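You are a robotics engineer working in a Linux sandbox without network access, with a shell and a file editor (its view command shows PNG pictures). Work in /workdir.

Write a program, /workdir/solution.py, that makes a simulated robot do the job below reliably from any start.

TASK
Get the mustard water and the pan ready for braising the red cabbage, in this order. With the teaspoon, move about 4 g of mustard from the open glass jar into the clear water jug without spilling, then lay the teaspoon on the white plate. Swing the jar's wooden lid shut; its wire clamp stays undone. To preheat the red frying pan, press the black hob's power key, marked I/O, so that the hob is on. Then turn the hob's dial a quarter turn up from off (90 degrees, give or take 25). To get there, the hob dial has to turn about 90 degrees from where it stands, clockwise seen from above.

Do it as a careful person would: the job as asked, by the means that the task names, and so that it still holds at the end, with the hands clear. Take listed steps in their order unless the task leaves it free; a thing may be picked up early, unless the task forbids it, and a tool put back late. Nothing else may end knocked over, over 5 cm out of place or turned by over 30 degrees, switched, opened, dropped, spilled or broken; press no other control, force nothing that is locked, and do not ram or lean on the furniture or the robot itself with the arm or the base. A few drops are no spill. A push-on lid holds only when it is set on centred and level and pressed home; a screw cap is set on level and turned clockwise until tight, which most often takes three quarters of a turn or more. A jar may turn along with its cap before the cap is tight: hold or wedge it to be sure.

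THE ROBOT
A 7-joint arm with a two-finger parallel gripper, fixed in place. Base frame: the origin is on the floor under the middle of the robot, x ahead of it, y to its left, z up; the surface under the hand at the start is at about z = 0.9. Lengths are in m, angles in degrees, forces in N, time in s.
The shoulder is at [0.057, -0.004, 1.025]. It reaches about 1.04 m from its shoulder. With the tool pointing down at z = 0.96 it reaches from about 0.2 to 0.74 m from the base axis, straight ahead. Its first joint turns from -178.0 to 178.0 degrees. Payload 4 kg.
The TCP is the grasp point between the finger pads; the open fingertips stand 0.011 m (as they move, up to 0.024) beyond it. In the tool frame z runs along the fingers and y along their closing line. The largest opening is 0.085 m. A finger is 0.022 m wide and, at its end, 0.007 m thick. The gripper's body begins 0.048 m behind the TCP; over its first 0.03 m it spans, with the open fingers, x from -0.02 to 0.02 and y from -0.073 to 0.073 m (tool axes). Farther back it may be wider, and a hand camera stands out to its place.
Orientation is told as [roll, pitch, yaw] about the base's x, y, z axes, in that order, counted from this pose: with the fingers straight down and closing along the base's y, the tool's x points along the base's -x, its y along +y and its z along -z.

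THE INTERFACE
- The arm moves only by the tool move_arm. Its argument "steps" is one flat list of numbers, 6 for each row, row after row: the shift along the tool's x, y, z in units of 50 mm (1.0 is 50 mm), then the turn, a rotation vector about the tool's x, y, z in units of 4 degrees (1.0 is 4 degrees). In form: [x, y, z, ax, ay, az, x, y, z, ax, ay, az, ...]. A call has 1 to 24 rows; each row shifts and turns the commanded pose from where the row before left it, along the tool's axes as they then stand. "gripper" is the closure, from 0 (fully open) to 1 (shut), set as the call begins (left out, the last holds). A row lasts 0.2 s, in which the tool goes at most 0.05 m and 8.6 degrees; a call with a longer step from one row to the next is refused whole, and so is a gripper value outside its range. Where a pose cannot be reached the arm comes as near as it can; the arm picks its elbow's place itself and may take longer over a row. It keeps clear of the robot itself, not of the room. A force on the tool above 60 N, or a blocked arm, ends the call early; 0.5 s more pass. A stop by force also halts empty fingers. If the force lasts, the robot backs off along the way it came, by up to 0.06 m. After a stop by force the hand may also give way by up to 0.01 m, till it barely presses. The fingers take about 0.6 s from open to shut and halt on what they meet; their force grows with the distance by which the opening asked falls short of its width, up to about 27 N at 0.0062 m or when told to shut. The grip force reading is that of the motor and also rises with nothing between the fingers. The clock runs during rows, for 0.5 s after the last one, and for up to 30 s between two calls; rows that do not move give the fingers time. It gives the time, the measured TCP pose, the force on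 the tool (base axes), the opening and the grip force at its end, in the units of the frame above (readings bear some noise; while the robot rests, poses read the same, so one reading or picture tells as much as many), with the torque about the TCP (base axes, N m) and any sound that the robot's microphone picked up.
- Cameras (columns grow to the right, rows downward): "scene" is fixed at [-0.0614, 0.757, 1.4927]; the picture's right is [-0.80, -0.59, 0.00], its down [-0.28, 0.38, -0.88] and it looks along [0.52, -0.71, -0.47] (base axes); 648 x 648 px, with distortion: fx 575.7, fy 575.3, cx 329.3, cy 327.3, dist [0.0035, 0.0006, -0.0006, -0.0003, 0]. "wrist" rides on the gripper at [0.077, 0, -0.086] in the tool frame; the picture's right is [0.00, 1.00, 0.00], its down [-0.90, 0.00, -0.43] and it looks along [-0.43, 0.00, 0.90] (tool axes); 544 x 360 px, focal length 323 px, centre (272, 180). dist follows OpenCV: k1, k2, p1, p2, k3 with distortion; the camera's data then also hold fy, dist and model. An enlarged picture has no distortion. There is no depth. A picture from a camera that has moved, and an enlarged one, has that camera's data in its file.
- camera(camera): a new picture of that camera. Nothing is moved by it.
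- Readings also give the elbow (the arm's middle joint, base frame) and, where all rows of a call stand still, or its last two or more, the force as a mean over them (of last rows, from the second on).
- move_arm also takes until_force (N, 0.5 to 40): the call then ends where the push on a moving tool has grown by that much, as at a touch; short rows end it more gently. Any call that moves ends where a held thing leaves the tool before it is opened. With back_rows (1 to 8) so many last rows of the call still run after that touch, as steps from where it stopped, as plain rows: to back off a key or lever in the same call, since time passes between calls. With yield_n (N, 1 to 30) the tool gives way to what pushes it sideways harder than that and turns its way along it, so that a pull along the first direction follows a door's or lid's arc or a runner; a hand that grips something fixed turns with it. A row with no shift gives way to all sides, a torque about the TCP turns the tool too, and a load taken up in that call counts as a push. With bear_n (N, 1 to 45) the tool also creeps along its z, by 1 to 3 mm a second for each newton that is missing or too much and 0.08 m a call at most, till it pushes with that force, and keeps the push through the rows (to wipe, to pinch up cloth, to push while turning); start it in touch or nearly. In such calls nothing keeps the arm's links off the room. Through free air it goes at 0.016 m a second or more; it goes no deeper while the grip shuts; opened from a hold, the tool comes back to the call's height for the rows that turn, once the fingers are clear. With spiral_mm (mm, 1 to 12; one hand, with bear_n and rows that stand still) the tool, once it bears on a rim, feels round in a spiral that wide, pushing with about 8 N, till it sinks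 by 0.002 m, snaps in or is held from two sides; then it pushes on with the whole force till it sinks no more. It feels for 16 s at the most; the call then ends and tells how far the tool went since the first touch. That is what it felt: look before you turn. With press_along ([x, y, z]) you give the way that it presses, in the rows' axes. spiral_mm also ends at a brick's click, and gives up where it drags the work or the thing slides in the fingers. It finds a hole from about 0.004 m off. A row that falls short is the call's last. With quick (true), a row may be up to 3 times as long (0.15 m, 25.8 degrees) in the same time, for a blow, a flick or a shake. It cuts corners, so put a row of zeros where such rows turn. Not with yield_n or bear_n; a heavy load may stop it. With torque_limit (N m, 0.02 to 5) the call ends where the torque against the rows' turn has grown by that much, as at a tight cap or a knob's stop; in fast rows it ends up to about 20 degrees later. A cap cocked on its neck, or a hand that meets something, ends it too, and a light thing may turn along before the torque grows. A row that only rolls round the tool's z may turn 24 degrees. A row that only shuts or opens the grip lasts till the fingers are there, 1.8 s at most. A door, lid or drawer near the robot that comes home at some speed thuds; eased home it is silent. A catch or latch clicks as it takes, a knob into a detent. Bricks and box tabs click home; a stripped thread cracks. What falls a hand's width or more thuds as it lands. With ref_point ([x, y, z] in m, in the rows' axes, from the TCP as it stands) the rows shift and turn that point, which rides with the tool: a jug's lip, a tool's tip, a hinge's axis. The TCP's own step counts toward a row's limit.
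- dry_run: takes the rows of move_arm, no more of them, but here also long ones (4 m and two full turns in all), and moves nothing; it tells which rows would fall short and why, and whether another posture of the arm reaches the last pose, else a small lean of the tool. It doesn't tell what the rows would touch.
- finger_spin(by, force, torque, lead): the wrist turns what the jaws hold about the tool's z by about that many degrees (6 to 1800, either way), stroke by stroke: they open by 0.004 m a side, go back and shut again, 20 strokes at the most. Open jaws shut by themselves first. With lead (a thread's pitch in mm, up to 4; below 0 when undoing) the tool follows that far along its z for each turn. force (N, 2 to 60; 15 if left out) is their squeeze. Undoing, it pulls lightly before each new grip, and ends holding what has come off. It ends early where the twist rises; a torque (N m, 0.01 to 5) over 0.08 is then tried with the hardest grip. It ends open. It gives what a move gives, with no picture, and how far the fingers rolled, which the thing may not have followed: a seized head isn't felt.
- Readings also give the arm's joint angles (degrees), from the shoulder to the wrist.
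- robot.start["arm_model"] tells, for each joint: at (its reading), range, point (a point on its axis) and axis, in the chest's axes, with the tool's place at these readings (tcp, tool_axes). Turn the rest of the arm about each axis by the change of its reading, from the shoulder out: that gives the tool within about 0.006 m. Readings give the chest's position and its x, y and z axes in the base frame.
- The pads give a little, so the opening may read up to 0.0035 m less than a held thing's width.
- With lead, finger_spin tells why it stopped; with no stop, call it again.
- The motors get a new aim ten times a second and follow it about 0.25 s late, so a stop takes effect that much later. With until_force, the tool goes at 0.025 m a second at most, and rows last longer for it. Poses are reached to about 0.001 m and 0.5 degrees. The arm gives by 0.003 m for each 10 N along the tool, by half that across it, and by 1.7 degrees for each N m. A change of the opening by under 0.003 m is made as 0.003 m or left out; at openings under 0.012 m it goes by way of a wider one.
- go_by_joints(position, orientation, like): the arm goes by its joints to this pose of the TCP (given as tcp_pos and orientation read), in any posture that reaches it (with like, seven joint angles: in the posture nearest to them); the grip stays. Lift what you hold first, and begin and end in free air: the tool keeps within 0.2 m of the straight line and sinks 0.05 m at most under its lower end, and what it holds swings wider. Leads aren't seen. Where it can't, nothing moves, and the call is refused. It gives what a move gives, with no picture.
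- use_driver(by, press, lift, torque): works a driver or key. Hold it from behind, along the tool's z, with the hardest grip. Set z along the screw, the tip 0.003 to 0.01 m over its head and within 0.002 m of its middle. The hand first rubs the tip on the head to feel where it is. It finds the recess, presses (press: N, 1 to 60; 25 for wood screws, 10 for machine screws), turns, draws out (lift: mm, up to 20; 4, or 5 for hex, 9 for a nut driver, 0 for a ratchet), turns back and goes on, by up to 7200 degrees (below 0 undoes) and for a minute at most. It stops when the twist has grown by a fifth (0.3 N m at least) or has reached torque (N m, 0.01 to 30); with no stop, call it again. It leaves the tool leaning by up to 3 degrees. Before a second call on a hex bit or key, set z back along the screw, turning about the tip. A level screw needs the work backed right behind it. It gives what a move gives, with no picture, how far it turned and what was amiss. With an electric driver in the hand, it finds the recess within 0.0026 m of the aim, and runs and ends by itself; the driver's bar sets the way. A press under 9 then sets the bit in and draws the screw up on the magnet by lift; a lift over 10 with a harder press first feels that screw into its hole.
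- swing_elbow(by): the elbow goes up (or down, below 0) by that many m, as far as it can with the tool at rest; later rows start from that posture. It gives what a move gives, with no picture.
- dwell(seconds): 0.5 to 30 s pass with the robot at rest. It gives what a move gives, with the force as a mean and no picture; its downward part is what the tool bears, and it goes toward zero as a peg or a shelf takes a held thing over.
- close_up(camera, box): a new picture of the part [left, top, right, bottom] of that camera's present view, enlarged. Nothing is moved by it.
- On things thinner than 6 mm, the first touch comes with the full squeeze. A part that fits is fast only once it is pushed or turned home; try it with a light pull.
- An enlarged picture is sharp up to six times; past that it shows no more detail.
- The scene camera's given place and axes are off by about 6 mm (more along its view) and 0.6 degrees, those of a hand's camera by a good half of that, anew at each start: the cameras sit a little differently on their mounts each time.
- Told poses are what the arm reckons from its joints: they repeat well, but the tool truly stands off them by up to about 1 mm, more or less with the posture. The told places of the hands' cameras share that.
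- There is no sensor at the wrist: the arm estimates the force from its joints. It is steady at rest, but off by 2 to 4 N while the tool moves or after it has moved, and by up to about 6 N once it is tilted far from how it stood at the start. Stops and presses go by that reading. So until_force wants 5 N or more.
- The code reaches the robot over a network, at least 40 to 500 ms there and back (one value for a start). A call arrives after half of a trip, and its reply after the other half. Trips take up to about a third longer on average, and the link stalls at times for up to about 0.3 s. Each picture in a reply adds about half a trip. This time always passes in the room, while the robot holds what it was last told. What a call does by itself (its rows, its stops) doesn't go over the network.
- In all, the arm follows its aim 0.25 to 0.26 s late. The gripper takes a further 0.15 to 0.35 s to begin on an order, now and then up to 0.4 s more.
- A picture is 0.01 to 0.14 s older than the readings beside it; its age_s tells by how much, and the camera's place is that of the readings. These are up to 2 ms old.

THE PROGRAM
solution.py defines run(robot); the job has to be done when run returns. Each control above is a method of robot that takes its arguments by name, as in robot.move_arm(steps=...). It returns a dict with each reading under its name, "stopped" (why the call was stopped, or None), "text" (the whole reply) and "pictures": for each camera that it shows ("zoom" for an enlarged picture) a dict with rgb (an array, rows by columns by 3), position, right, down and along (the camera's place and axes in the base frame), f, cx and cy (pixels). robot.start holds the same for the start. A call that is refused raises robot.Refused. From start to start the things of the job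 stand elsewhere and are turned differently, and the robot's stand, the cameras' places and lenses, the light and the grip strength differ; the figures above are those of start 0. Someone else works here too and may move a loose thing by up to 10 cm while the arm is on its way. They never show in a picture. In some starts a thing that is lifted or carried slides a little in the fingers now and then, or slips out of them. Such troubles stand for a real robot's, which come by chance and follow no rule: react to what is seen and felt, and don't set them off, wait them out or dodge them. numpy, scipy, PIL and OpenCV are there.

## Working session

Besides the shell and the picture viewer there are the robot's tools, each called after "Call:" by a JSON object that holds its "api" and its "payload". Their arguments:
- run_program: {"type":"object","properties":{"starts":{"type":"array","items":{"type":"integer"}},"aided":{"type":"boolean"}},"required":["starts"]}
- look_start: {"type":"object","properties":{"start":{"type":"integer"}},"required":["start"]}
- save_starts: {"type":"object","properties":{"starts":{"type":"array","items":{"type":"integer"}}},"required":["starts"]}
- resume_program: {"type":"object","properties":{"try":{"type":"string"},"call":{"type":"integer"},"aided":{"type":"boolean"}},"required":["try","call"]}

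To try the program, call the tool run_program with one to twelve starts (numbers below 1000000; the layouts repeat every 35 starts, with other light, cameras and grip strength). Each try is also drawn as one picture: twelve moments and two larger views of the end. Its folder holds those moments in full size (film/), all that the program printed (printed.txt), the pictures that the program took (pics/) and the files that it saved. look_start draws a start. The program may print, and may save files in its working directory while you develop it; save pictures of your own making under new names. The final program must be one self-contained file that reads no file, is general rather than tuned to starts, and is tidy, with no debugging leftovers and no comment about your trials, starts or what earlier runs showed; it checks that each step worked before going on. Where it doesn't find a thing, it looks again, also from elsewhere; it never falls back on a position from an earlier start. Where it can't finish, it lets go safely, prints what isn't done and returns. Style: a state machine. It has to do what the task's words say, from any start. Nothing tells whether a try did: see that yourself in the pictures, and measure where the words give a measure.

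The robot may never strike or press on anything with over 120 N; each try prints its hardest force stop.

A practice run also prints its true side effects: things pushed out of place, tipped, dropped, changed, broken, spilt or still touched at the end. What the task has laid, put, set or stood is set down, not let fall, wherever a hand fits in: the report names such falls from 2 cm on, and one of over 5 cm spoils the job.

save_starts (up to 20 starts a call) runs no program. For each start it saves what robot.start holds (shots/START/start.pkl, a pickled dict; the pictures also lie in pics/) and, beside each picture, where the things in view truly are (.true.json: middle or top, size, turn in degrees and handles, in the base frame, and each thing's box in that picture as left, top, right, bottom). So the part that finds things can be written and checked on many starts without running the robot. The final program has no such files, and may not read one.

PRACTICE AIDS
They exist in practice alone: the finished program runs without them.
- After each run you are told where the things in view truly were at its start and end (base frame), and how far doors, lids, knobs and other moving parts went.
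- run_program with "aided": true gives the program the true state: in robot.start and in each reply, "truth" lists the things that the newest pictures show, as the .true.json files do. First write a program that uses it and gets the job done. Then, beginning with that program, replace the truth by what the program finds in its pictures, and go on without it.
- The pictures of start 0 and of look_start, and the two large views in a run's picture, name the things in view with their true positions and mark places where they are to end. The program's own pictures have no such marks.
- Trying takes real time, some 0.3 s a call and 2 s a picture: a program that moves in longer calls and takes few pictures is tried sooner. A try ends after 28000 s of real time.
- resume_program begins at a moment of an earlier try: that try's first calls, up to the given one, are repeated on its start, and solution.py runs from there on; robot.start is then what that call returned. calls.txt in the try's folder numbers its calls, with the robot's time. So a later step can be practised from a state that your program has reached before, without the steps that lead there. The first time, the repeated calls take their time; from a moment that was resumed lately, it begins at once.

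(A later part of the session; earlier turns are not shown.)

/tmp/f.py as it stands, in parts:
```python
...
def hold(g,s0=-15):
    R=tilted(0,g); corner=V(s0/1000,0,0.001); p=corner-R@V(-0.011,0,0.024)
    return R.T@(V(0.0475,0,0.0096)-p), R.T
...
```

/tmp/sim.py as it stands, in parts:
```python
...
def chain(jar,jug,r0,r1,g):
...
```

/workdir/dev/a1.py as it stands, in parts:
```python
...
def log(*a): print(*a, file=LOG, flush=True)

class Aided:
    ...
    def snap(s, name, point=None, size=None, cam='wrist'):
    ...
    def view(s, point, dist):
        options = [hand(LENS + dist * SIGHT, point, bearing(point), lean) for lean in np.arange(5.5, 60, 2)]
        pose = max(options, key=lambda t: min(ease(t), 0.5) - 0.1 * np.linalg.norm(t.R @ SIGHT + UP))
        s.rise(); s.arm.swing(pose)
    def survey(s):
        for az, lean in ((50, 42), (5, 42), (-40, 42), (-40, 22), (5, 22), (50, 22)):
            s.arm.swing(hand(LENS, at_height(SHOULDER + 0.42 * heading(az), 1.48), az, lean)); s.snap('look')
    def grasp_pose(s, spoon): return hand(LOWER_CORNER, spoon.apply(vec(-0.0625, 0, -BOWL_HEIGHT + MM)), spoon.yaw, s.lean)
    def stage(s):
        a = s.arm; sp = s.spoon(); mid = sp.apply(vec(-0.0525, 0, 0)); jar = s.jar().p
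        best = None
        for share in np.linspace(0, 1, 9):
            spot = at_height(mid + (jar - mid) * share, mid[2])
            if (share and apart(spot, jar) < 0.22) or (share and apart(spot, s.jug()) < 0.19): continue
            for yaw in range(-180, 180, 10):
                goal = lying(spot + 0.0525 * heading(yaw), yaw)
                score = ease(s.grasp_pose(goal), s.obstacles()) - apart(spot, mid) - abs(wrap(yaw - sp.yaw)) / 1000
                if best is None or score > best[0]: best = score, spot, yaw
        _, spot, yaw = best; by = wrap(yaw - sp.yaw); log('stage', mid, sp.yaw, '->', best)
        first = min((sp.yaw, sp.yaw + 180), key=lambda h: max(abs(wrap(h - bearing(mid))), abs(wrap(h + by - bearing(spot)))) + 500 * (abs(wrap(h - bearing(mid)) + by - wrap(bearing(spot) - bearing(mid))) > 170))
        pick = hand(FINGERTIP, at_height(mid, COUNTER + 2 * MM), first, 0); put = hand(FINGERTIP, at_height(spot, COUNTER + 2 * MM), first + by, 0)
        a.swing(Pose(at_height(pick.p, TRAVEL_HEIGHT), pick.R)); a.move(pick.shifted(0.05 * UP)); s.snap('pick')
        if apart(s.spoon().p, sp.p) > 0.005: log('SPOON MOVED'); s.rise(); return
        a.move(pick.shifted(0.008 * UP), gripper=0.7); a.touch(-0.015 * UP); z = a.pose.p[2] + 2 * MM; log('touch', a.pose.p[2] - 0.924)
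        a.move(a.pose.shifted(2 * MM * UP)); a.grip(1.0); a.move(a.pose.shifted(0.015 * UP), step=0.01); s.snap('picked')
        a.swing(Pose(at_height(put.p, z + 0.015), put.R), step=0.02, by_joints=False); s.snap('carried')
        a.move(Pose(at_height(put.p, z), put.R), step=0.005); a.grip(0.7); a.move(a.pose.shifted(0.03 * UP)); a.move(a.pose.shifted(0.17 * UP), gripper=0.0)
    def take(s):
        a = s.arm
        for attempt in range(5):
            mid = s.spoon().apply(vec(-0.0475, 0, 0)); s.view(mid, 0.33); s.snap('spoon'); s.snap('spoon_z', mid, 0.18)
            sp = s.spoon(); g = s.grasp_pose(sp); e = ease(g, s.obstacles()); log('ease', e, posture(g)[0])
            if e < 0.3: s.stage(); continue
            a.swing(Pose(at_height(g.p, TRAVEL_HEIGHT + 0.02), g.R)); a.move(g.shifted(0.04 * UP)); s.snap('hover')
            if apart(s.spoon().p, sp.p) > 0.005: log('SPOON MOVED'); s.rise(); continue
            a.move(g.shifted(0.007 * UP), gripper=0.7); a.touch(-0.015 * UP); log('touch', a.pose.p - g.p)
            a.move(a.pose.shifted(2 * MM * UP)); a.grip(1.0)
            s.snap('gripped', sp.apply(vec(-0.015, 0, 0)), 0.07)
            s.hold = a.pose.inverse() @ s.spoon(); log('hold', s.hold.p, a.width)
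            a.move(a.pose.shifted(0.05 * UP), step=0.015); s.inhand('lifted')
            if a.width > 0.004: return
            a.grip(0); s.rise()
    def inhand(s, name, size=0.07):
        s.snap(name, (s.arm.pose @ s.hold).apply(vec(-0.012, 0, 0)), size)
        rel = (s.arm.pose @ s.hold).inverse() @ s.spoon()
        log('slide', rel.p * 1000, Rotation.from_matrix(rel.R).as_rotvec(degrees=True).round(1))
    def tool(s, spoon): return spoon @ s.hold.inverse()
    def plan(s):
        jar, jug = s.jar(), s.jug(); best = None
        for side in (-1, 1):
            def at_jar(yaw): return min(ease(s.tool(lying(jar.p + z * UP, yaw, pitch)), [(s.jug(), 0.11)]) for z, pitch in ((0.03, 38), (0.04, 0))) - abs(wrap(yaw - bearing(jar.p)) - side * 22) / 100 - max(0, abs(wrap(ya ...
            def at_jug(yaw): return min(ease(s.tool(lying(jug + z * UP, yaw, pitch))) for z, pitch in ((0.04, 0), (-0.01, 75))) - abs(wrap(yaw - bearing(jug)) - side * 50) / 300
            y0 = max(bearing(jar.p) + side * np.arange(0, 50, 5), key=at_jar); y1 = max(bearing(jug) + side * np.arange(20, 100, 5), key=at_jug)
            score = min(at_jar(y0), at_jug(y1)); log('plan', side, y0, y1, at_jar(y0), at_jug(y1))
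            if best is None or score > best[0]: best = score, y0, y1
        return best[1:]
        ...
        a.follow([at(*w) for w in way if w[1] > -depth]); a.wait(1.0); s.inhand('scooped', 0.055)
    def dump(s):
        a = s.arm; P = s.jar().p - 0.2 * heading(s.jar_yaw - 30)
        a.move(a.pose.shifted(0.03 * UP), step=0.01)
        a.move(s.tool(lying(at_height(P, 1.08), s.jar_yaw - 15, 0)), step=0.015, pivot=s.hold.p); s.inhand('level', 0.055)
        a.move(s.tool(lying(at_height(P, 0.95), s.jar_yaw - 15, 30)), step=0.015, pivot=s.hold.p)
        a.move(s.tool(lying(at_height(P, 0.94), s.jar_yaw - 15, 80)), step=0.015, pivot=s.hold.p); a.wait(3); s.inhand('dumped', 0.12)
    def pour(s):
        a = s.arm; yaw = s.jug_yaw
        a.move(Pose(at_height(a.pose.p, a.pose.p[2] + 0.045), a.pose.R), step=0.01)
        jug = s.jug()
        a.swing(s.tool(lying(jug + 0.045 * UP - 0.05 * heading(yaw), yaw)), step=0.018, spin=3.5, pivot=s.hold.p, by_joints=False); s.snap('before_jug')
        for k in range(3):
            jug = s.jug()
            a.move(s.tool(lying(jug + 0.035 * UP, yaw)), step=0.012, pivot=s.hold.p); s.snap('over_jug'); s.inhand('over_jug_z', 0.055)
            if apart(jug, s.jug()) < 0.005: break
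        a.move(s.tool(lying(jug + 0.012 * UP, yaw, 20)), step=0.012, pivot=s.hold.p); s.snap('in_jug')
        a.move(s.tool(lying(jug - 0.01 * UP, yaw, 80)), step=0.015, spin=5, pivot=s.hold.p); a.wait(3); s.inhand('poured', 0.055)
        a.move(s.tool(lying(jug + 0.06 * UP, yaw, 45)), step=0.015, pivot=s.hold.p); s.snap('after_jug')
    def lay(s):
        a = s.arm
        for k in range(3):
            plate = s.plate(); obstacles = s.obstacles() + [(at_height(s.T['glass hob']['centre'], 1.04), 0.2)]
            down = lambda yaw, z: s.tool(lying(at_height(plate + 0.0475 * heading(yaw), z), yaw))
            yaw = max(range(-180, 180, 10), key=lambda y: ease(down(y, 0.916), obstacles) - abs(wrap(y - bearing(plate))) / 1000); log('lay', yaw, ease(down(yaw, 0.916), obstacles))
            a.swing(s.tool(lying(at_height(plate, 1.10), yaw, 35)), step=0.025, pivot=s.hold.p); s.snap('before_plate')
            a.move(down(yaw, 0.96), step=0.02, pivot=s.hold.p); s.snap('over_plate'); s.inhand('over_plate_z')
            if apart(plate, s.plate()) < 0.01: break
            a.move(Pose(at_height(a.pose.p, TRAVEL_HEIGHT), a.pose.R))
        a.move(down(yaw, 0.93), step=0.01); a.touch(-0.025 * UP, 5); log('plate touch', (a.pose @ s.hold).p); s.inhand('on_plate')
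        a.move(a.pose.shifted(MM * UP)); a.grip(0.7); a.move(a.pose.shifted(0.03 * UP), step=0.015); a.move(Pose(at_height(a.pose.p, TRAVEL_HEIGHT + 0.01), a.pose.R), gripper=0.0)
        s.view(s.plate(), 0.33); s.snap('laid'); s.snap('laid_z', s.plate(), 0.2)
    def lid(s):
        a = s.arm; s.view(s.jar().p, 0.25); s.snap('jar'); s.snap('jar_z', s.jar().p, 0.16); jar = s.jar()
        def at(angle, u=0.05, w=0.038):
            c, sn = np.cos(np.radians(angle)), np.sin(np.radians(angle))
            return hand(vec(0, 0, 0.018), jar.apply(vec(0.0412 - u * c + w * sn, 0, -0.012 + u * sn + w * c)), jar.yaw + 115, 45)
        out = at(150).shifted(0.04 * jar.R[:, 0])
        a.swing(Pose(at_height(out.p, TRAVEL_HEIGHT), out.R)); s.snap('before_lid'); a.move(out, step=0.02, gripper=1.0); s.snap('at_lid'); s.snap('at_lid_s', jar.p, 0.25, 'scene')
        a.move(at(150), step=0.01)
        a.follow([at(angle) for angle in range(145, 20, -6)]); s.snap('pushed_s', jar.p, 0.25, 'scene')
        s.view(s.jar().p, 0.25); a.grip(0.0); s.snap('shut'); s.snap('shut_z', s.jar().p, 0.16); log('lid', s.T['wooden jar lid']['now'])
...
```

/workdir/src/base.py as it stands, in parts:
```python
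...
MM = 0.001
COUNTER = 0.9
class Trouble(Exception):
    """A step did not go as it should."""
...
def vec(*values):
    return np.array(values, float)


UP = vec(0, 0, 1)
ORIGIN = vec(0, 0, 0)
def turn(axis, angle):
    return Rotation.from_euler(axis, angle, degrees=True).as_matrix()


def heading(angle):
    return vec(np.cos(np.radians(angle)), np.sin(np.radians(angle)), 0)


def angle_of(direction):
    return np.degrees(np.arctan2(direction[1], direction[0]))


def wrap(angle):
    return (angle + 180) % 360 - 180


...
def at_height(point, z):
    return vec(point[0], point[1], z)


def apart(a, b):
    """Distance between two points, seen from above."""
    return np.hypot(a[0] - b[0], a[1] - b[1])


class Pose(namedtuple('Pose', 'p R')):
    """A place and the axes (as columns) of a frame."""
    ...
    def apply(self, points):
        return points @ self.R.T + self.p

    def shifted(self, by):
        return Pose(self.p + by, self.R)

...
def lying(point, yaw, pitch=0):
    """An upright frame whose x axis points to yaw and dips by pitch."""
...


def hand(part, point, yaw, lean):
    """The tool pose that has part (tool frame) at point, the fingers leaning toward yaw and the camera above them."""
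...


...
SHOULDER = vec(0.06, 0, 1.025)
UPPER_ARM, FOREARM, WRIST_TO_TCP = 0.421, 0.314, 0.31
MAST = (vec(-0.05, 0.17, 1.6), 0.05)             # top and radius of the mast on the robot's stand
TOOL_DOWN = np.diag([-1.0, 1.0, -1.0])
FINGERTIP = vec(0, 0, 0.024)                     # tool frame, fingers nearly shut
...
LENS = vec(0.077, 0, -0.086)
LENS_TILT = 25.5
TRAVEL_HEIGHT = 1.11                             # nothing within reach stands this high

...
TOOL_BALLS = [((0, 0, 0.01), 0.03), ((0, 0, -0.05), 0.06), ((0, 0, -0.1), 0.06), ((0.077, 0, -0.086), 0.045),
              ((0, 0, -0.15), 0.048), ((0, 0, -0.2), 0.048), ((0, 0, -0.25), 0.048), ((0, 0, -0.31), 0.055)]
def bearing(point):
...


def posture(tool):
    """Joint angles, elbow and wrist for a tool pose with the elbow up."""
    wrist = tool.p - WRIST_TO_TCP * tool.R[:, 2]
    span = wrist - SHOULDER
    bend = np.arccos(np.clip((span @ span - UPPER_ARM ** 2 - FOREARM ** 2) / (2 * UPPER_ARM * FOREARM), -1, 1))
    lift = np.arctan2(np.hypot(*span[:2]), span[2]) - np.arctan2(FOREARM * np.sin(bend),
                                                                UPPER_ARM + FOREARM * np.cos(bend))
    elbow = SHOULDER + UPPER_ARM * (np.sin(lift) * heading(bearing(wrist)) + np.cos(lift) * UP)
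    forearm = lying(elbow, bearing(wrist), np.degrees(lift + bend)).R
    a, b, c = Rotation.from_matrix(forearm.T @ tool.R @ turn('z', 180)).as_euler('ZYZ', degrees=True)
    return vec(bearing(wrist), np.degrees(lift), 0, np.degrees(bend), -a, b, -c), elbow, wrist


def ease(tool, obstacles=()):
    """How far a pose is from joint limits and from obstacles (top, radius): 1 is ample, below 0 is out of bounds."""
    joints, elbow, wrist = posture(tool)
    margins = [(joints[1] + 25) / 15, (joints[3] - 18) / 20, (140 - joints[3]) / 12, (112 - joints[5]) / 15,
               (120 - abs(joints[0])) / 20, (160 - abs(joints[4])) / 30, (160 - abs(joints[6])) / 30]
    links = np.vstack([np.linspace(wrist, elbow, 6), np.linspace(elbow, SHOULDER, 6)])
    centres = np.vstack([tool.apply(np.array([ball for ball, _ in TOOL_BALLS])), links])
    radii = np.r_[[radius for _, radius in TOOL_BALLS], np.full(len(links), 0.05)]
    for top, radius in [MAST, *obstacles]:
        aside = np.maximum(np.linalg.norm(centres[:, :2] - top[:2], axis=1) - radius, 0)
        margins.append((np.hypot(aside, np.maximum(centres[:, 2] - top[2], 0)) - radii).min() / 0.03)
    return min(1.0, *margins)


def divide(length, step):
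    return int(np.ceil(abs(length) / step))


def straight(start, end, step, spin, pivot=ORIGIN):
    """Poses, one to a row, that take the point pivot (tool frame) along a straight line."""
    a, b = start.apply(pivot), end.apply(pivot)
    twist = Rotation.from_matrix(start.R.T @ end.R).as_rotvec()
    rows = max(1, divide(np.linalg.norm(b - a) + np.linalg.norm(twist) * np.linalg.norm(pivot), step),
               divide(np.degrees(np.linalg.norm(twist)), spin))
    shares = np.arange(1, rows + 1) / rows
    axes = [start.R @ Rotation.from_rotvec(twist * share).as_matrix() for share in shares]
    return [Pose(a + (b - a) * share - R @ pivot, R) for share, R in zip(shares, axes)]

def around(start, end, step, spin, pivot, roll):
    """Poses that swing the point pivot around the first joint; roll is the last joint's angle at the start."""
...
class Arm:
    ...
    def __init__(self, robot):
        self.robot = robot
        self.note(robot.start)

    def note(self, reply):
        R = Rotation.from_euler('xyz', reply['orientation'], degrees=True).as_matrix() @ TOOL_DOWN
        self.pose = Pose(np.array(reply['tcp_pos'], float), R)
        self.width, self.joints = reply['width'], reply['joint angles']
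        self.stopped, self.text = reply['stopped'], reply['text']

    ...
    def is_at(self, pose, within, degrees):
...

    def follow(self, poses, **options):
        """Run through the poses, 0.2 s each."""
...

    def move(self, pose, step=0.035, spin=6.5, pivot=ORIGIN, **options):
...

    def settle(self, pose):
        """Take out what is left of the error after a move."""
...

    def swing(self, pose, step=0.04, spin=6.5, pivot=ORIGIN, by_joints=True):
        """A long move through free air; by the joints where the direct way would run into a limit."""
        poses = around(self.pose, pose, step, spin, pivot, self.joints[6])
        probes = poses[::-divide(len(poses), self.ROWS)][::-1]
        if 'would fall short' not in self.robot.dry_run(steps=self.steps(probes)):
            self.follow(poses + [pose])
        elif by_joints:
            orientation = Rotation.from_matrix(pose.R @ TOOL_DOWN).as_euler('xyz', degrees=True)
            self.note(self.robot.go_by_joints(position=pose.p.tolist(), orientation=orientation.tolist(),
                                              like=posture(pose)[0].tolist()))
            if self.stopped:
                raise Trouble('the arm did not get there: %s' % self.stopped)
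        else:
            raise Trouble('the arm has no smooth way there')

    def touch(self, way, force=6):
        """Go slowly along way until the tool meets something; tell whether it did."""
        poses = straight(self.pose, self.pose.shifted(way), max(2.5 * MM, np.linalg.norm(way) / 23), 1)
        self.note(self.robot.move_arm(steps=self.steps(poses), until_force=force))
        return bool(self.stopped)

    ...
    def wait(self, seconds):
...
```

```bash
cd /workdir; python3 - <<'E'
s=open('src/base.py').read()
a=s.index('def posture(tool):'); b=s.index('def divide(')
s=s[:a]+'''def posture(tool):
    """Joint angles that give a tool pose with the elbow up."""
    span = tool.p - WRIST_TO_TCP * tool.R[:, 2] - SHOULDER
    bend = np.arccos(np.clip((span @ span - UPPER_ARM ** 2 - FOREARM ** 2) / (2 * UPPER_ARM * FOREARM), -1, 1))
    droop = np.arctan2(FOREARM * np.sin(bend), UPPER_ARM + FOREARM * np.cos(bend))
    bend, lift = np.degrees(bend), np.degrees(np.arctan2(np.hypot(*span[:2]), span[2]) - droop)
    forearm = lying(ORIGIN, angle_of(span), lift + bend).R
    a, b, c = Rotation.from_matrix(forearm.T @ tool.R @ turn('z', 180)).as_euler('ZYZ', degrees=True)
    return vec(angle_of(span), lift, 0, bend, -a, b, -c)


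class Chain:
    """The arm's joints and links, to foresee where a move will take them."""

    def __init__(self, start):
        model = start['arm_model']
        chest = Pose(np.array(start['chest position']), np.array(start['chest axes']).T)
        self.zero = np.array(model['at'])
        self.low, self.high = np.array(model['range']).T
        self.points = chest.apply(np.array(model['point']))
        self.axes = np.array(model['axis']) @ chest.R.T
        self.tool = chest @ Pose(np.array(model['tcp']), np.array(model['tool_axes']).T)

    def place(self, joints):
        """The tool's pose, and a point and the direction of each joint's axis."""
        turns = Rotation.from_rotvec(self.axes * (joints - self.zero)[:, None], degrees=True).as_matrix()
        link, points, axes = Pose(ORIGIN, np.eye(3)), [], []
        for point, axis, R in zip(self.points, self.axes, turns):
            points.append(link.apply(point))
            axes.append(link.R @ axis)
            link = link @ Pose(point - R @ point, R)
        return link @ self.tool, np.array(points), np.array(axes)

    def track(self, joints, poses):
        """The joint angles at each pose, when the joints always move as little as they can."""
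        postures = []
        for pose in poses:
            for _ in range(2):
                tool, points, axes = self.place(joints)
                miss = np.r_[pose.p - tool.p, Rotation.from_matrix(pose.R @ tool.R.T).as_rotvec()]
                J = np.r_[np.cross(axes, tool.p - points).T, axes.T]
                joints = joints + np.degrees(J.T @ np.linalg.solve(J @ J.T + 1e-5 * np.eye(6), miss))
            postures.append(joints)
        return postures

    def ease(self, joints, obstacles=()):
        """Room to the joints' ends and to obstacles (top, radius): 1 is ample, below 0 there is none."""
        tool, points, _ = self.place(joints)
        margins = [(np.minimum(joints - self.low, self.high - joints) / JOINT_ROOM).min() - 0.3, (joints[3] - 18) / 20]
        links = np.vstack([np.linspace(points[1], points[3], 6), np.linspace(points[3], points[5], 6)])
        centres = np.vstack([tool.apply(np.array([ball for ball, _ in TOOL_BALLS])), links])
        radii = np.r_[[radius for _, radius in TOOL_BALLS], np.full(len(links), 0.05)]
        margins.append((links[:, 2].min() - COUNTER - 0.09) / 0.03)
        for top, radius in [*MAST, *obstacles]:
            aside = np.maximum(np.linalg.norm(centres[:, :2] - top[:2], axis=1) - radius, 0)
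            above = centres[:, 2] - top[2] if radius > 0 else 0
            margins.append((np.hypot(aside, np.maximum(above, 0)) - radii).min() / 0.03)
        return min(1.0, *margins)


'''+s[b:]
s=s.replace("""            above = centres[:, 2] - top[2] if radius > 0 else 0
            margins.append((np.hypot(aside, np.maximum(above, 0)) - radii).min() / 0.03)""","""            margins.append((np.hypot(aside, np.maximum(centres[:, 2] - top[2], 0)) - radii).min() / 0.03)""").replace('[*MAST, *obstacles]','[MAST, *obstacles]')
s=s.replace("TOOL_DOWN = np","JOINT_ROOM = vec(25, 15, 25, 12, 25, 12, 25)     # so far from its ends a joint is at ease\nTOOL_DOWN = np")
s=s.replace("TRAVEL_HEIGHT = 1.11                             # nothing within reach stands this high","TRAVEL_HEIGHT = 1.11                             # here the fingertips pass over all that stands within reach")
s=s.replace("""        self.robot = robot
        self.note(robot.start)""","""        self.robot = robot
        self.chain = Chain(robot.start)
        self.note(robot.start)""").replace("reply['width'], reply['joint angles']","reply['width'], np.array(reply['joint angles'])")
a=s.index('    def swing(self'); b=s.index('    def touch(')
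s=s[:a]+'''    def ease(self, pose, obstacles=()):
        return self.chain.ease(posture(pose), obstacles)

    def ease_along(self, poses, joints=None):
        return min(map(self.chain.ease, self.chain.track(self.joints if joints is None else joints, poses)))

    def way_to(self, pose, step=0.04, spin=6.5, pivot=ORIGIN):
        return around(self.pose, pose, step, spin, pivot, self.joints[6])

    def rise(self, z=TRAVEL_HEIGHT, **options):
        if self.pose.p[2] < z - 5 * MM:
            self.move(Pose(at_height(self.pose.p, z), self.pose.R), **options)

    def go_by_joints(self, pose, hanging=0.0):
        """Go high over the things, into the elbow-up posture, and come down to pose."""
        height = TRAVEL_HEIGHT + 0.05 + hanging
        self.rise(height)
        above = Pose(at_height(pose.p, max(height, pose.p[2])), pose.R)
        orientation = Rotation.from_matrix(pose.R @ TOOL_DOWN).as_euler('xyz', degrees=True)
        self.note(self.robot.go_by_joints(position=above.p.tolist(), orientation=orientation.tolist(),
                                          like=posture(pose).tolist()))
        if self.stopped:
            raise Trouble('the arm did not get there: %s' % self.stopped)
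        if not self.is_at(pose, 3 * MM, 1):
            self.move(pose)

    def travel(self, pose, hanging=0.0, pivot=ORIGIN):
        """A long move over the things; by the joints where the direct way would leave the arm ill placed."""
        self.rise(TRAVEL_HEIGHT + hanging)
        poses = self.way_to(pose, pivot=pivot)
        postures = self.chain.track(self.joints, poses)
        if min(map(self.chain.ease, postures)) > 0 and np.abs(postures[-1] - posture(pose)).max() < 40:
            self.follow(poses + [pose])
        else:
            self.go_by_joints(pose, hanging)

'''+s[b:]
open('src/base.py','w').write(s)

s=open('dev/a1.py').read()
s=s.replace("ease(","s.arm.ease(").replace("posture(g)[0]","posture(g)")
s=s.replace("s.rise(); s.arm.swing(pose)","s.arm.travel(pose)").replace("s.arm.swing(hand(LENS","s.arm.travel(hand(LENS")
s=s.replace("for az, lean in ((50, 42), (5, 42), (-40, 42), (-40, 22), (5, 22), (50, 22)):","for az, lean in ((50, 42), (5, 42), (-40, 42), (-40, 24), (5, 24), (50, 24)):").replace("0.42 * heading(az), 1.48","0.42 * heading(az), 1.45")
s=s.replace("a.swing(Pose(at_height(pick.p","a.travel(Pose(at_height(pick.p").replace("a.swing(Pose(at_height(put.p, z + 0.015), put.R), step=0.02, by_joints=False)","a.follow(a.way_to(Pose(at_height(put.p, z + 0.015), put.R), step=0.02))")
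s=s.replace("a.swing(Pose(at_height(g.p, TRAVEL_HEIGHT + 0.02), g.R))","a.travel(Pose(at_height(g.p, TRAVEL_HEIGHT), g.R))").replace("a.swing(Pose(at_height(out.p","a.travel(Pose(at_height(out.p")
a=s.index('    def plan(s)'); b=s.index('    def dump(s)')
s=s[:a]+'''    def scoop_way(s, jar, yaw, depth):
        at = lambda x, z, pitch: s.tool(lying(jar + x * MM * heading(yaw) + z * MM * UP, yaw, pitch))
        way = [(2, -15, 35), (1.5, -12, 30), (1, -9, 25), (0.5, -6, 20), (0, -3, 15), (0, 2, 11), (-1, 7, 5), (0, 14, 0), (0, 22, 0), (0, 30, 0), (0, 35, 0), (0, 35, 0)]
        return at(0, 35, 38), at(3.5 * (depth - 10) / 9, -depth, 38), [at(*w) for w in way if w[1] > -depth]
    def pour_way(s, start, jug, yaw):
        over, tipped = s.tool(lying(jug + 0.04 * UP, yaw)), s.tool(lying(jug - 0.01 * UP, yaw, 75))
        high = Pose(at_height(start.p, max(start.p[2], over.p[2])), start.R)
        return straight(start, high, 0.02, 5) + around(high, over, 0.03, 5, s.hold.p, 0) + straight(over, tipped, 0.03, 8, s.hold.p)
    def plan_pour(s, start, joints, sides=(1, -1)):
        jug = s.jug()
        options = [(min(0.8, s.arm.ease_along(s.pour_way(start, jug, bearing(jug) + side * rel), joints)) - abs(rel - 70) / 500, bearing(jug) + side * rel) for side in sides for rel in (40, 55, 70, 85, 100)]
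        return max(options)
    def plan(s):
        jar = s.jar(); best = None
        for rel in (20, 30, 10, -20, -30):
            yaw = bearing(jar.p) + rel
            if abs(wrap(yaw - jar.yaw - 90)) > 45: continue
            over, deep, out = s.scoop_way(jar.p, yaw, 19)
            qs = s.arm.chain.track(posture(over), [over, deep] + out); e = min(s.arm.chain.ease(q, [(s.jug(), 0.11)]) for q in qs)
            score, jug_yaw = s.plan_pour(out[-1], qs[-1], [np.sign(rel)]); score = min(score, e); log('plan', rel, e, score, jug_yaw - bearing(s.jug()))
            if best is None or score > best[0]: best = score, yaw
            if score > 0.6: break
        return best[1]
    def scoop(s, depth, pause=1.0):
        a = s.arm; s.jar_yaw = yaw = s.plan()
        for k in range(3):
            jar = s.jar(); over, deep, out = s.scoop_way(jar.p, yaw, depth)
            a.travel(over.shifted(0.05 * UP), pivot=s.hold.p); s.snap('before_jar'); s.inhand('before_jar_z', 0.12)
            a.move(over, step=0.015); a.settle(over); s.inhand('over_jar', 0.1)
            if apart(jar.p, s.jar().p) < 0.003: break
        a.move(deep, step=0.006, pivot=s.hold.p); a.wait(pause); s.inhand('dipped', 0.1)
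        a.follow(out); a.wait(1.0); s.inhand('scooped', 0.07)
'''+s[b:]
s=s.replace("a = s.arm; yaw = s.jug_yaw\n","a = s.arm; score, yaw = s.plan_pour(a.pose, a.joints); log('pour plan', score, yaw - bearing(s.jug()))\n")
s=s.replace("a.swing(s.tool(lying(jug + 0.045 * UP - 0.05 * heading(yaw), yaw)), step=0.018, spin=3.5, pivot=s.hold.p, by_joints=False)","a.follow(around(a.pose, s.tool(lying(jug + 0.045 * UP, yaw)), 0.018, 3.5, s.hold.p, 0))").replace("yaw, 80)), step=0.015, spin=5","yaw, 75)), step=0.015, spin=5")
s=s.replace("a.swing(s.tool(lying(at_height(plate, 1.10), yaw, 35)), step=0.025, pivot=s.hold.p)","a.travel(s.tool(lying(at_height(plate, 1.10), yaw, 35)), 0.04, pivot=s.hold.p)")
s=s.replace("s.inhand('level', 0.055)","s.inhand('level', 0.07)").replace("0.055)","0.07)")
open('dev/a1.py','w').write(s)
E
cat > dev/m2.py <<'E'
def run(robot):
    s = Aided(robot)
    s.survey()
    s.view(at_height(s.jug(), 0.94), 0.38); s.snap('jug')
    s.view(s.jar().p, 0.25); s.snap('jar'); s.snap('jar_z', s.jar().p, 0.16)
    key = round(robot.start['pictures']['scene']['position'][0], 2)
    depth = {1.37: 19, 1.23: 21, 0.01: 17, 0.3: 18, 1.11: 20, -0.42: 16}[key]; print('depth', depth)
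    s.take(); s.scoop(depth); s.dump()
E
cat src/base.py dev/a1.py dev/m2.py > solution.py; python3 -c "import solution"; rm -f log.txt
```

```text
(no output)
```

Call:
{"api": "run_program", "payload": {"starts": [1,2,3,4,5,6], "aided": true}}

```text
start 1: the program crashed; ended at 48 s after 32 calls; force stops 0; side effects: none; picture: runs/010_start1/film.png
truly, at the start (base frame, m): teaspoon middle [0.329, 0.429, 0.907], turned 22.0 degrees; clip-top mustard jar middle [0.65, 0.351, 0.957], turned -76.0 degrees; water jug middle [0.32, 0.128, 0.972], turned -171.0 degrees; side plate middle [0.38, -0.205, 0.91], turned -172.0 degrees; wooden jar lid middle [0.67, 0.272, 1.022], turned to 125.0 degrees (shut 0.0, open 125.0); hob power key middle [0.587, -0.145, 0.952], slid to -0.0 (shut 0.0, open 0.002); hob dial middle [0.587, -0.335, 0.965], turned to 0.0 degrees (shut 0.0, open 235.0); heap of mustard middle [0.595, 0.294, 0.927]
truly, at the end (base frame, m): teaspoon middle [0.367, 0.417, 0.907], turned -28.0 degrees; clip-top mustard jar middle [0.65, 0.351, 0.957], turned -76.0 degrees; water jug middle [0.32, 0.128, 0.972], turned -171.0 degrees; side plate middle [0.38, -0.205, 0.91], turned -172.0 degrees; wooden jar lid middle [0.67, 0.272, 1.022], turned to 125.0 degrees (shut 0.0, open 125.0); hob power key middle [0.587, -0.145, 0.952], slid to -0.0 (shut 0.0, open 0.002); hob dial middle [0.587, -0.335, 0.965], turned to 0.0 degrees (shut 0.0, open 235.0); heap of mustard middle [0.595, 0.294, 0.927]; little mustard dish middle [0.595, 0.293, 0.918], turned -92.0 degrees; wire clamp bow middle [0.63, 0.427, 1.007], slid to -0.0 (shut 0.0, open 0.009); wire clamp loop middle [0.634, 0.413, 1.006], turned to 235.0 degrees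 (shut 0.0, open 235.0); wire clamp lever middle [0.637, 0.401, 1.017], turned to 155.0 degrees (shut 0.0, open 155.0); burlap cloth middle [0.664, 0.329, 0.901], its own corners [[0.467, 0.436, 0.901], [0.617, 0.109, 0.901], [0.862, 0.222, 0.901], [0.715, 0.55, 0.901]], 100% lying open; frankfurter sausage middle [0.65, 0.247, 0.927]; hot dog bun middle [0.656, 0.24, 0.931]
truly, parts that move: wooden jar lid turns from 0 (shut) to 125 (open) degrees: 125 at the start, 125 to 125 on the way, 125 at the end; hob power key slides from 0 (shut) to 2 (open) mm: -0 at the start, -0 to -0 on the way, -0 at the end; hob dial turns from 0 (shut) to 235 (open) degrees: 0 at the start, 0 to 0 on the way, 0 at the end; wire clamp lever turns from 0 (shut) to 155 (open) degrees: 155 at the start, 155 to 155 on the way, 155 at the end; wire clamp loop turns from 0 (shut) to 235 (open) degrees: 235 at the start, 235 to 235 on the way, 235 at the end; wire clamp bow slides from 0 (shut) to 9 (open) mm: -0 at the start, -0 to -0 on the way, -0 at the end
depth 19
Traceback (most recent call last):
  File "solution.py", line 485, in run
    s.take(); s.scoop(depth); s.dump()
    ~~~~~~^^
  File "solution.py", line 378, in take
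    if e < 0.3: s.stage(); continue
                ~~~~~~~^^
  File "solution.py", line 372, in stage
    a.move(Pose(at_height(put.p, z), put.R), step=0.005); a.grip(0.7); a.move(a.pose.shifted(0.03 * UP)); a.move(a.pose.shifted(0.17 * UP), gripper=0.0)
    ~~~~~~^^^^^^^^^^^^^^^^^^^^^^^^^^^^^^^^^^^^^^^^^^^^^^
  File "solution.py", line 243, in move
    self.follow(straight(self.pose, pose, step, spin, pivot) + [pose], **options)
    ~~~~~~~~~~~^^^^^^^^^^^^^^^^^^^^^^^^^^^^^^^^^^^^^^^^^^^^^^^^^^^^^^^^^^^^^^^^^^
  File "solution.py", line 240, in follow
    raise Trouble('the arm did not get there: %s' % (self.stopped or 'it fell short'))
<run_path>.Trouble: the arm did not get there: stopped in row 1: the held thing left the tool; the commanded pose is now the measured one

start 2: the program ran to its end; ended at 113 s after 72 calls; force stops 0; side effects: spilled 4 ml or g; teaspoon is still touched; something was spilt; picture: runs/010_start2/film.png
truly, at the start (base frame, m): teaspoon middle [0.296, 0.474, 0.907], turned -48.0 degrees; clip-top mustard jar middle [0.65, 0.351, 0.957], turned -76.0 degrees; water jug middle [0.316, 0.108, 0.972], turned -161.0 degrees; side plate middle [0.348, -0.113, 0.91], turned -91.0 degrees; wooden jar lid middle [0.67, 0.272, 1.022], turned to 125.0 degrees (shut 0.0, open 125.0); hob power key middle [0.587, -0.145, 0.952], slid to -0.0 (shut 0.0, open 0.002); hob dial middle [0.587, -0.335, 0.965], turned to 0.0 degrees (shut 0.0, open 235.0); silicone turner middle [0.647, -0.015, 0.908], turned 180.0 degrees; heap of mustard middle [0.595, 0.294, 0.927]
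truly, at the end (base frame, m): teaspoon middle [0.445, 0.309, 0.987], turned 22.0 degrees; clip-top mustard jar middle [0.65, 0.351, 0.957], turned -76.0 degrees; water jug middle [0.316, 0.108, 0.972], turned -161.0 degrees; side plate middle [0.348, -0.113, 0.91], turned -91.0 degrees; wooden jar lid middle [0.67, 0.272, 1.022], turned to 125.0 degrees (shut 0.0, open 125.0); hob power key middle [0.587, -0.145, 0.952], slid to -0.0 (shut 0.0, open 0.002); hob dial middle [0.587, -0.335, 0.965], turned to 0.0 degrees (shut 0.0, open 235.0); heap of mustard middle [0.595, 0.294, 0.927]; little mustard dish middle [0.595, 0.293, 0.918], turned -93.0 degrees; wire clamp lever middle [0.637, 0.401, 1.017], turned to 154.2 degrees (shut 0.0, open 155.0); wire clamp loop middle [0.634, 0.413, 1.006], turned to 235.0 degrees (shut 0.0, open 235.0); wire clamp bow middle [0.63, 0.427, 1.007], slid to -0.0 (shut 0.0, open 0.009); frankfurter sausage middle [0.65, 0.247, 0.927]; hot dog bun middle [0.656, 0.24, 0.931]; burlap cloth middle [0.664, 0.329, 0.901], its own corners [[0.467, 0.436, 0.901], [0.617, 0.109, 0.901], [0.862, 0.222, 0.901], [0.715, 0.55, 0.901]], 100% lying open; silicone turner middle [0.647, -0.015, 0.908], turned 180.0 degrees
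truly, parts that move: wooden jar lid turns from 0 (shut) to 125 (open) degrees: 125 at the start, 125 to 125 on the way, 125 at the end; hob power key slides from 0 (shut) to 2 (open) mm: -0 at the start, -0 to -0 on the way, -0 at the end; hob dial turns from 0 (shut) to 235 (open) degrees: 0 at the start, 0 to 0 on the way, 0 at the end; wire clamp lever turns from 0 (shut) to 155 (open) degrees: 155 at the start, 154.2 to 155 on the way, 154.2 at the end; wire clamp loop turns from 0 (shut) to 235 (open) degrees: 235 at the start, 235 to 235 on the way, 235 at the end; wire clamp bow slides from 0 (shut) to 9 (open) mm: -0 at the start, -0 to -0 on the way, -0 at the end
depth 21

start 3: the program ran to its end; ended at 123 s after 71 calls; force stops 0; side effects: teaspoon is still touched; something was spilt; picture: runs/010_start3/film.png
truly, at the start (base frame, m): teaspoon middle [0.283, 0.319, 0.907], turned 121.0 degrees; clip-top mustard jar middle [0.65, 0.351, 0.957], turned -76.0 degrees; water jug middle [0.344, 0.088, 0.972], turned -54.0 degrees; side plate middle [0.36, -0.311, 0.91], turned -38.0 degrees; wooden jar lid middle [0.67, 0.272, 1.022], turned to 125.0 degrees (shut 0.0, open 125.0); hob power key middle [0.587, -0.145, 0.952], slid to -0.0 (shut 0.0, open 0.002); hob dial middle [0.587, -0.335, 0.965], turned to 0.0 degrees (shut 0.0, open 235.0); silicone turner middle [0.647, -0.015, 0.908], turned 180.0 degrees
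truly, at the end (base frame, m): teaspoon middle [0.454, 0.274, 0.986], turned 34.0 degrees; clip-top mustard jar middle [0.65, 0.351, 0.957], turned -76.0 degrees; water jug middle [0.344, 0.088, 0.972], turned -54.0 degrees; side plate middle [0.36, -0.311, 0.91], turned -38.0 degrees; wooden jar lid middle [0.67, 0.272, 1.022], turned to 125.0 degrees (shut 0.0, open 125.0); hob dial middle [0.587, -0.335, 0.965], turned to 0.0 degrees (shut 0.0, open 235.0); heap of mustard middle [0.595, 0.293, 0.927]; little mustard dish middle [0.595, 0.293, 0.918], turned -93.0 degrees; frankfurter sausage middle [0.65, 0.247, 0.927]; wire clamp lever middle [0.637, 0.401, 1.017], turned to 154.1 degrees (shut 0.0, open 155.0); hot dog bun middle [0.656, 0.24, 0.931]; wire clamp loop middle [0.634, 0.413, 1.006], turned to 235.0 degrees (shut 0.0, open 235.0); wire clamp bow middle [0.63, 0.427, 1.007], slid to -0.0 (shut 0.0, open 0.009); burlap cloth middle [0.664, 0.329, 0.901], its own corners [[0.467, 0.436, 0.901], [0.617, 0.109, 0.901], [0.862, 0.222, 0.901], [0.715, 0.55, 0.901]], 100% lying open; utensil drawer middle [0.406, 0.25, 0.768], slid to 0.0 (shut 0.0, open 0.34); silicone turner middle [0.647, -0.015, 0.908], turned 180.0 degrees
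truly, parts that move: wooden jar lid turns from 0 (shut) to 125 (open) degrees: 125 at the start, 125 to 125 on the way, 125 at the end; hob power key slides from 0 (shut) to 2 (open) mm: -0 at the start, -0 to -0 on the way, -0 at the end; hob dial turns from 0 (shut) to 235 (open) degrees: 0 at the start, 0 to 0 on the way, 0 at the end; wire clamp lever turns from 0 (shut) to 155 (open) degrees: 155 at the start, 154.1 to 155 on the way, 154.1 at the end; wire clamp loop turns from 0 (shut) to 235 (open) degrees: 235 at the start, 235 to 235 on the way, 235 at the end; wire clamp bow slides from 0 (shut) to 9 (open) mm: -0 at the start, -0 to -0 on the way, -0 at the end; utensil drawer slides from 0 (shut) to 340 (open) mm: 0 at the start, 0 to 0 on the way, 0 at the end
depth 17

start 4: the program crashed; ended at 32 s after 22 calls; force stops 0; side effects: none; picture: runs/010_start4/film.png
truly, at the start (base frame, m): teaspoon middle [0.372, 0.604, 0.907], turned 148.0 degrees; clip-top mustard jar middle [0.65, 0.401, 0.957], turned -76.0 degrees; water jug middle [0.378, 0.202, 0.972], turned 1.0 degrees; side plate middle [0.4, -0.192, 0.91], turned -25.0 degrees; wooden jar lid middle [0.67, 0.322, 1.022], turned to 125.0 degrees (shut 0.0, open 125.0); hob power key middle [0.587, -0.095, 0.952], slid to -0.0 (shut 0.0, open 0.002); hob dial middle [0.587, -0.285, 0.965], turned to 0.0 degrees (shut 0.0, open 235.0); silicone turner middle [0.648, 0.035, 0.908], turned 180.0 degrees
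truly, at the end (base frame, m): teaspoon middle [0.372, 0.604, 0.907], turned 148.0 degrees; clip-top mustard jar middle [0.65, 0.401, 0.957], turned -76.0 degrees; water jug middle [0.378, 0.202, 0.972], turned 1.0 degrees; side plate middle [0.4, -0.192, 0.91], turned -25.0 degrees; wooden jar lid middle [0.67, 0.322, 1.022], turned to 125.0 degrees (shut 0.0, open 125.0); hob power key middle [0.587, -0.095, 0.952], slid to -0.0 (shut 0.0, open 0.002); hob dial middle [0.587, -0.285, 0.965], turned to 0.0 degrees (shut 0.0, open 235.0); wire clamp bow middle [0.63, 0.477, 1.007], slid to -0.0 (shut 0.0, open 0.009); wire clamp loop middle [0.634, 0.463, 1.006], turned to 235.0 degrees (shut 0.0, open 235.0); wire clamp lever middle [0.637, 0.451, 1.017], turned to 155.0 degrees (shut 0.0, open 155.0); heap of mustard middle [0.595, 0.344, 0.927]; little mustard dish middle [0.595, 0.343, 0.918], turned -92.0 degrees; burlap cloth middle [0.664, 0.379, 0.901], its own corners [[0.467, 0.486, 0.901], [0.617, 0.159, 0.901], [0.862, 0.272, 0.901], [0.715, 0.6, 0.901]], 100% lying open
truly, parts that move: wooden jar lid turns from 0 (shut) to 125 (open) degrees: 125 at the start, 125 to 125 on the way, 125 at the end; hob power key slides from 0 (shut) to 2 (open) mm: -0 at the start, -0 to -0 on the way, -0 at the end; hob dial turns from 0 (shut) to 235 (open) degrees: 0 at the start, 0 to 0 on the way, 0 at the end; wire clamp lever turns from 0 (shut) to 155 (open) degrees: 155 at the start, 155 to 155 on the way, 155 at the end; wire clamp loop turns from 0 (shut) to 235 (open) degrees: 235 at the start, 235 to 235 on the way, 235 at the end; wire clamp bow slides from 0 (shut) to 9 (open) mm: -0 at the start, -0 to -0 on the way, -0 at the end
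depth 18
Traceback (most recent call last):
  File "solution.py", line 485, in run
    s.take(); s.scoop(depth); s.dump()
    ~~~~~~^^
  File "solution.py", line 378, in take
    if e < 0.3: s.stage(); continue
                ~~~~~~~^^
  File "solution.py", line 367, in stage
    a.travel(Pose(at_height(pick.p, TRAVEL_HEIGHT), pick.R)); a.move(pick.shifted(0.05 * UP)); s.snap('pick')
    ~~~~~~~~^^^^^^^^^^^^^^^^^^^^^^^^^^^^^^^^^^^^^^^^^^^^^^^^
  File "solution.py", line 284, in travel
    self.go_by_joints(pose, hanging)
    ~~~~~~~~~~~~~~~~~^^^^^^^^^^^^^^^
  File "solution.py", line 269, in go_by_joints
    self.note(self.robot.go_by_joints(position=above.p.tolist(), orientation=orientation.tolist(),
              ~~~~~~~~~~~~~~~~~~~~~~~^^^^^^^^^^^^^^^^^^^^^^^^^^^^^^^^^^^^^^^^^^^^^^^^^^^^^^^^^^^^^
Refused: it found no way there; nothing moved

start 5: the program ran to its end; ended at 103 s after 68 calls; force stops 0; side effects: spilled 5 ml or g; teaspoon is still touched; something was spilt; picture: runs/010_start5/film.png
truly, at the start (base frame, m): teaspoon middle [0.416, 0.401, 0.907], turned -95.0 degrees; clip-top mustard jar middle [0.7, 0.351, 0.957], turned -76.0 degrees; water jug middle [0.352, 0.007, 0.972], turned 100.0 degrees; side plate middle [0.439, -0.278, 0.91], turned -144.0 degrees; wooden jar lid middle [0.72, 0.272, 1.022], turned to 125.0 degrees (shut 0.0, open 125.0); hob power key middle [0.637, -0.145, 0.952], slid to -0.0 (shut 0.0, open 0.002); hob dial middle [0.637, -0.335, 0.965], turned to 0.0 degrees (shut 0.0, open 235.0)
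truly, at the end (base frame, m): teaspoon middle [0.501, 0.279, 0.989], turned 41.0 degrees; clip-top mustard jar middle [0.7, 0.351, 0.957], turned -76.0 degrees; water jug middle [0.352, 0.007, 0.972], turned 100.0 degrees; side plate middle [0.439, -0.278, 0.91], turned -144.0 degrees; wooden jar lid middle [0.72, 0.273, 1.022], turned to 125.0 degrees (shut 0.0, open 125.0); hob power key middle [0.637, -0.145, 0.952], slid to -0.0 (shut 0.0, open 0.002); hob dial middle [0.637, -0.335, 0.965], turned to 0.0 degrees (shut 0.0, open 235.0); heap of mustard middle [0.645, 0.294, 0.927]; little mustard dish middle [0.645, 0.293, 0.918], turned -93.0 degrees; wire clamp lever middle [0.687, 0.401, 1.017], turned to 154.2 degrees (shut 0.0, open 155.0); frankfurter sausage middle [0.7, 0.247, 0.927]; hot dog bun middle [0.706, 0.24, 0.931]; wire clamp bow middle [0.68, 0.427, 1.007], slid to -0.0 (shut 0.0, open 0.009); burlap cloth middle [0.714, 0.329, 0.901], its own corners [[0.517, 0.436, 0.901], [0.667, 0.109, 0.901], [0.912, 0.222, 0.901], [0.765, 0.55, 0.901]], 100% lying open; silicone turner middle [0.697, -0.015, 0.908], turned -180.0 degrees
truly, parts that move: wooden jar lid turns from 0 (shut) to 125 (open) degrees: 125 at the start, 125 to 125 on the way, 125 at the end; hob power key slides from 0 (shut) to 2 (open) mm: -0 at the start, -0 to -0 on the way, -0 at the end; hob dial turns from 0 (shut) to 235 (open) degrees: 0 at the start, 0 to 0 on the way, 0 at the end; wire clamp lever turns from 0 (shut) to 155 (open) degrees: 155 at the start, 154.2 to 155 on the way, 154.2 at the end; wire clamp bow slides from 0 (shut) to 9 (open) mm: -0 at the start, -0 to -0 on the way, -0 at the end; wire clamp loop turns from 0 (shut) to 235 (open) degrees: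 235 at the start, 235 to 235 on the way, 235 at the end
depth 20

start 6: the program ran to its end; ended at 109 s after 68 calls; force stops 0; side effects: teaspoon is still touched; picture: runs/010_start6/film.png
truly, at the start (base frame, m): teaspoon middle [0.299, 0.5, 0.907], turned -66.0 degrees; clip-top mustard jar middle [0.65, 0.401, 0.957], turned -76.0 degrees; water jug middle [0.318, 0.043, 0.972], turned -23.0 degrees; side plate middle [0.364, -0.321, 0.91], turned 33.0 degrees; wooden jar lid middle [0.67, 0.322, 1.022], turned to 125.0 degrees (shut 0.0, open 125.0); hob power key middle [0.587, -0.095, 0.952], slid to -0.0 (shut 0.0, open 0.002); hob dial middle [0.587, -0.285, 0.965], turned to 0.0 degrees (shut 0.0, open 235.0); silicone turner middle [0.648, 0.035, 0.908], turned 180.0 degrees
truly, at the end (base frame, m): teaspoon middle [0.459, 0.311, 0.987], turned 37.0 degrees; clip-top mustard jar middle [0.65, 0.401, 0.957], turned -76.0 degrees; water jug middle [0.318, 0.043, 0.972], turned -23.0 degrees; side plate middle [0.364, -0.321, 0.91], turned 33.0 degrees; wooden jar lid middle [0.67, 0.322, 1.022], turned to 125.0 degrees (shut 0.0, open 125.0); hob power key middle [0.587, -0.095, 0.952], slid to -0.0 (shut 0.0, open 0.002); hob dial middle [0.587, -0.285, 0.965], turned to 0.0 degrees (shut 0.0, open 235.0); heap of mustard middle [0.595, 0.344, 0.927]; little mustard dish middle [0.595, 0.343, 0.918], turned -92.0 degrees; frankfurter sausage middle [0.65, 0.297, 0.927]; hot dog bun middle [0.656, 0.29, 0.931]; wire clamp lever middle [0.637, 0.451, 1.017], turned to 154.7 degrees (shut 0.0, open 155.0); wire clamp loop middle [0.634, 0.463, 1.006], turned to 235.0 degrees (shut 0.0, open 235.0); wire clamp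 bow middle [0.63, 0.477, 1.007], slid to -0.0 (shut 0.0, open 0.009); burlap cloth middle [0.664, 0.379, 0.901], its own corners [[0.467, 0.486, 0.901], [0.617, 0.159, 0.901], [0.862, 0.272, 0.901], [0.715, 0.6, 0.901]], 100% lying open; utensil drawer middle [0.406, 0.3, 0.768], slid to 0.0 (shut 0.0, open 0.34)
truly, parts that move: wooden jar lid turns from 0 (shut) to 125 (open) degrees: 125 at the start, 125 to 125 on the way, 125 at the end; hob power key slides from 0 (shut) to 2 (open) mm: -0 at the start, -0 to -0 on the way, -0 at the end; hob dial turns from 0 (shut) to 235 (open) degrees: 0 at the start, 0 to 0 on the way, 0 at the end; wire clamp lever turns from 0 (shut) to 155 (open) degrees: 155 at the start, 154.7 to 155 on the way, 154.7 at the end; wire clamp loop turns from 0 (shut) to 235 (open) degrees: 235 at the start, 235 to 235 on the way, 235 at the end; wire clamp bow slides from 0 (shut) to 9 (open) mm: -0 at the start, -0 to -0 on the way, -0 at the end; utensil drawer slides from 0 (shut) to 340 (open) mm: 0 at the start, 0 to 0 on the way, 0 at the end; cutlery drawer slides from 0 (shut) to 340 (open) mm: 0 at the start, 0 to 0 on the way, 0 at the end
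depth 16
```

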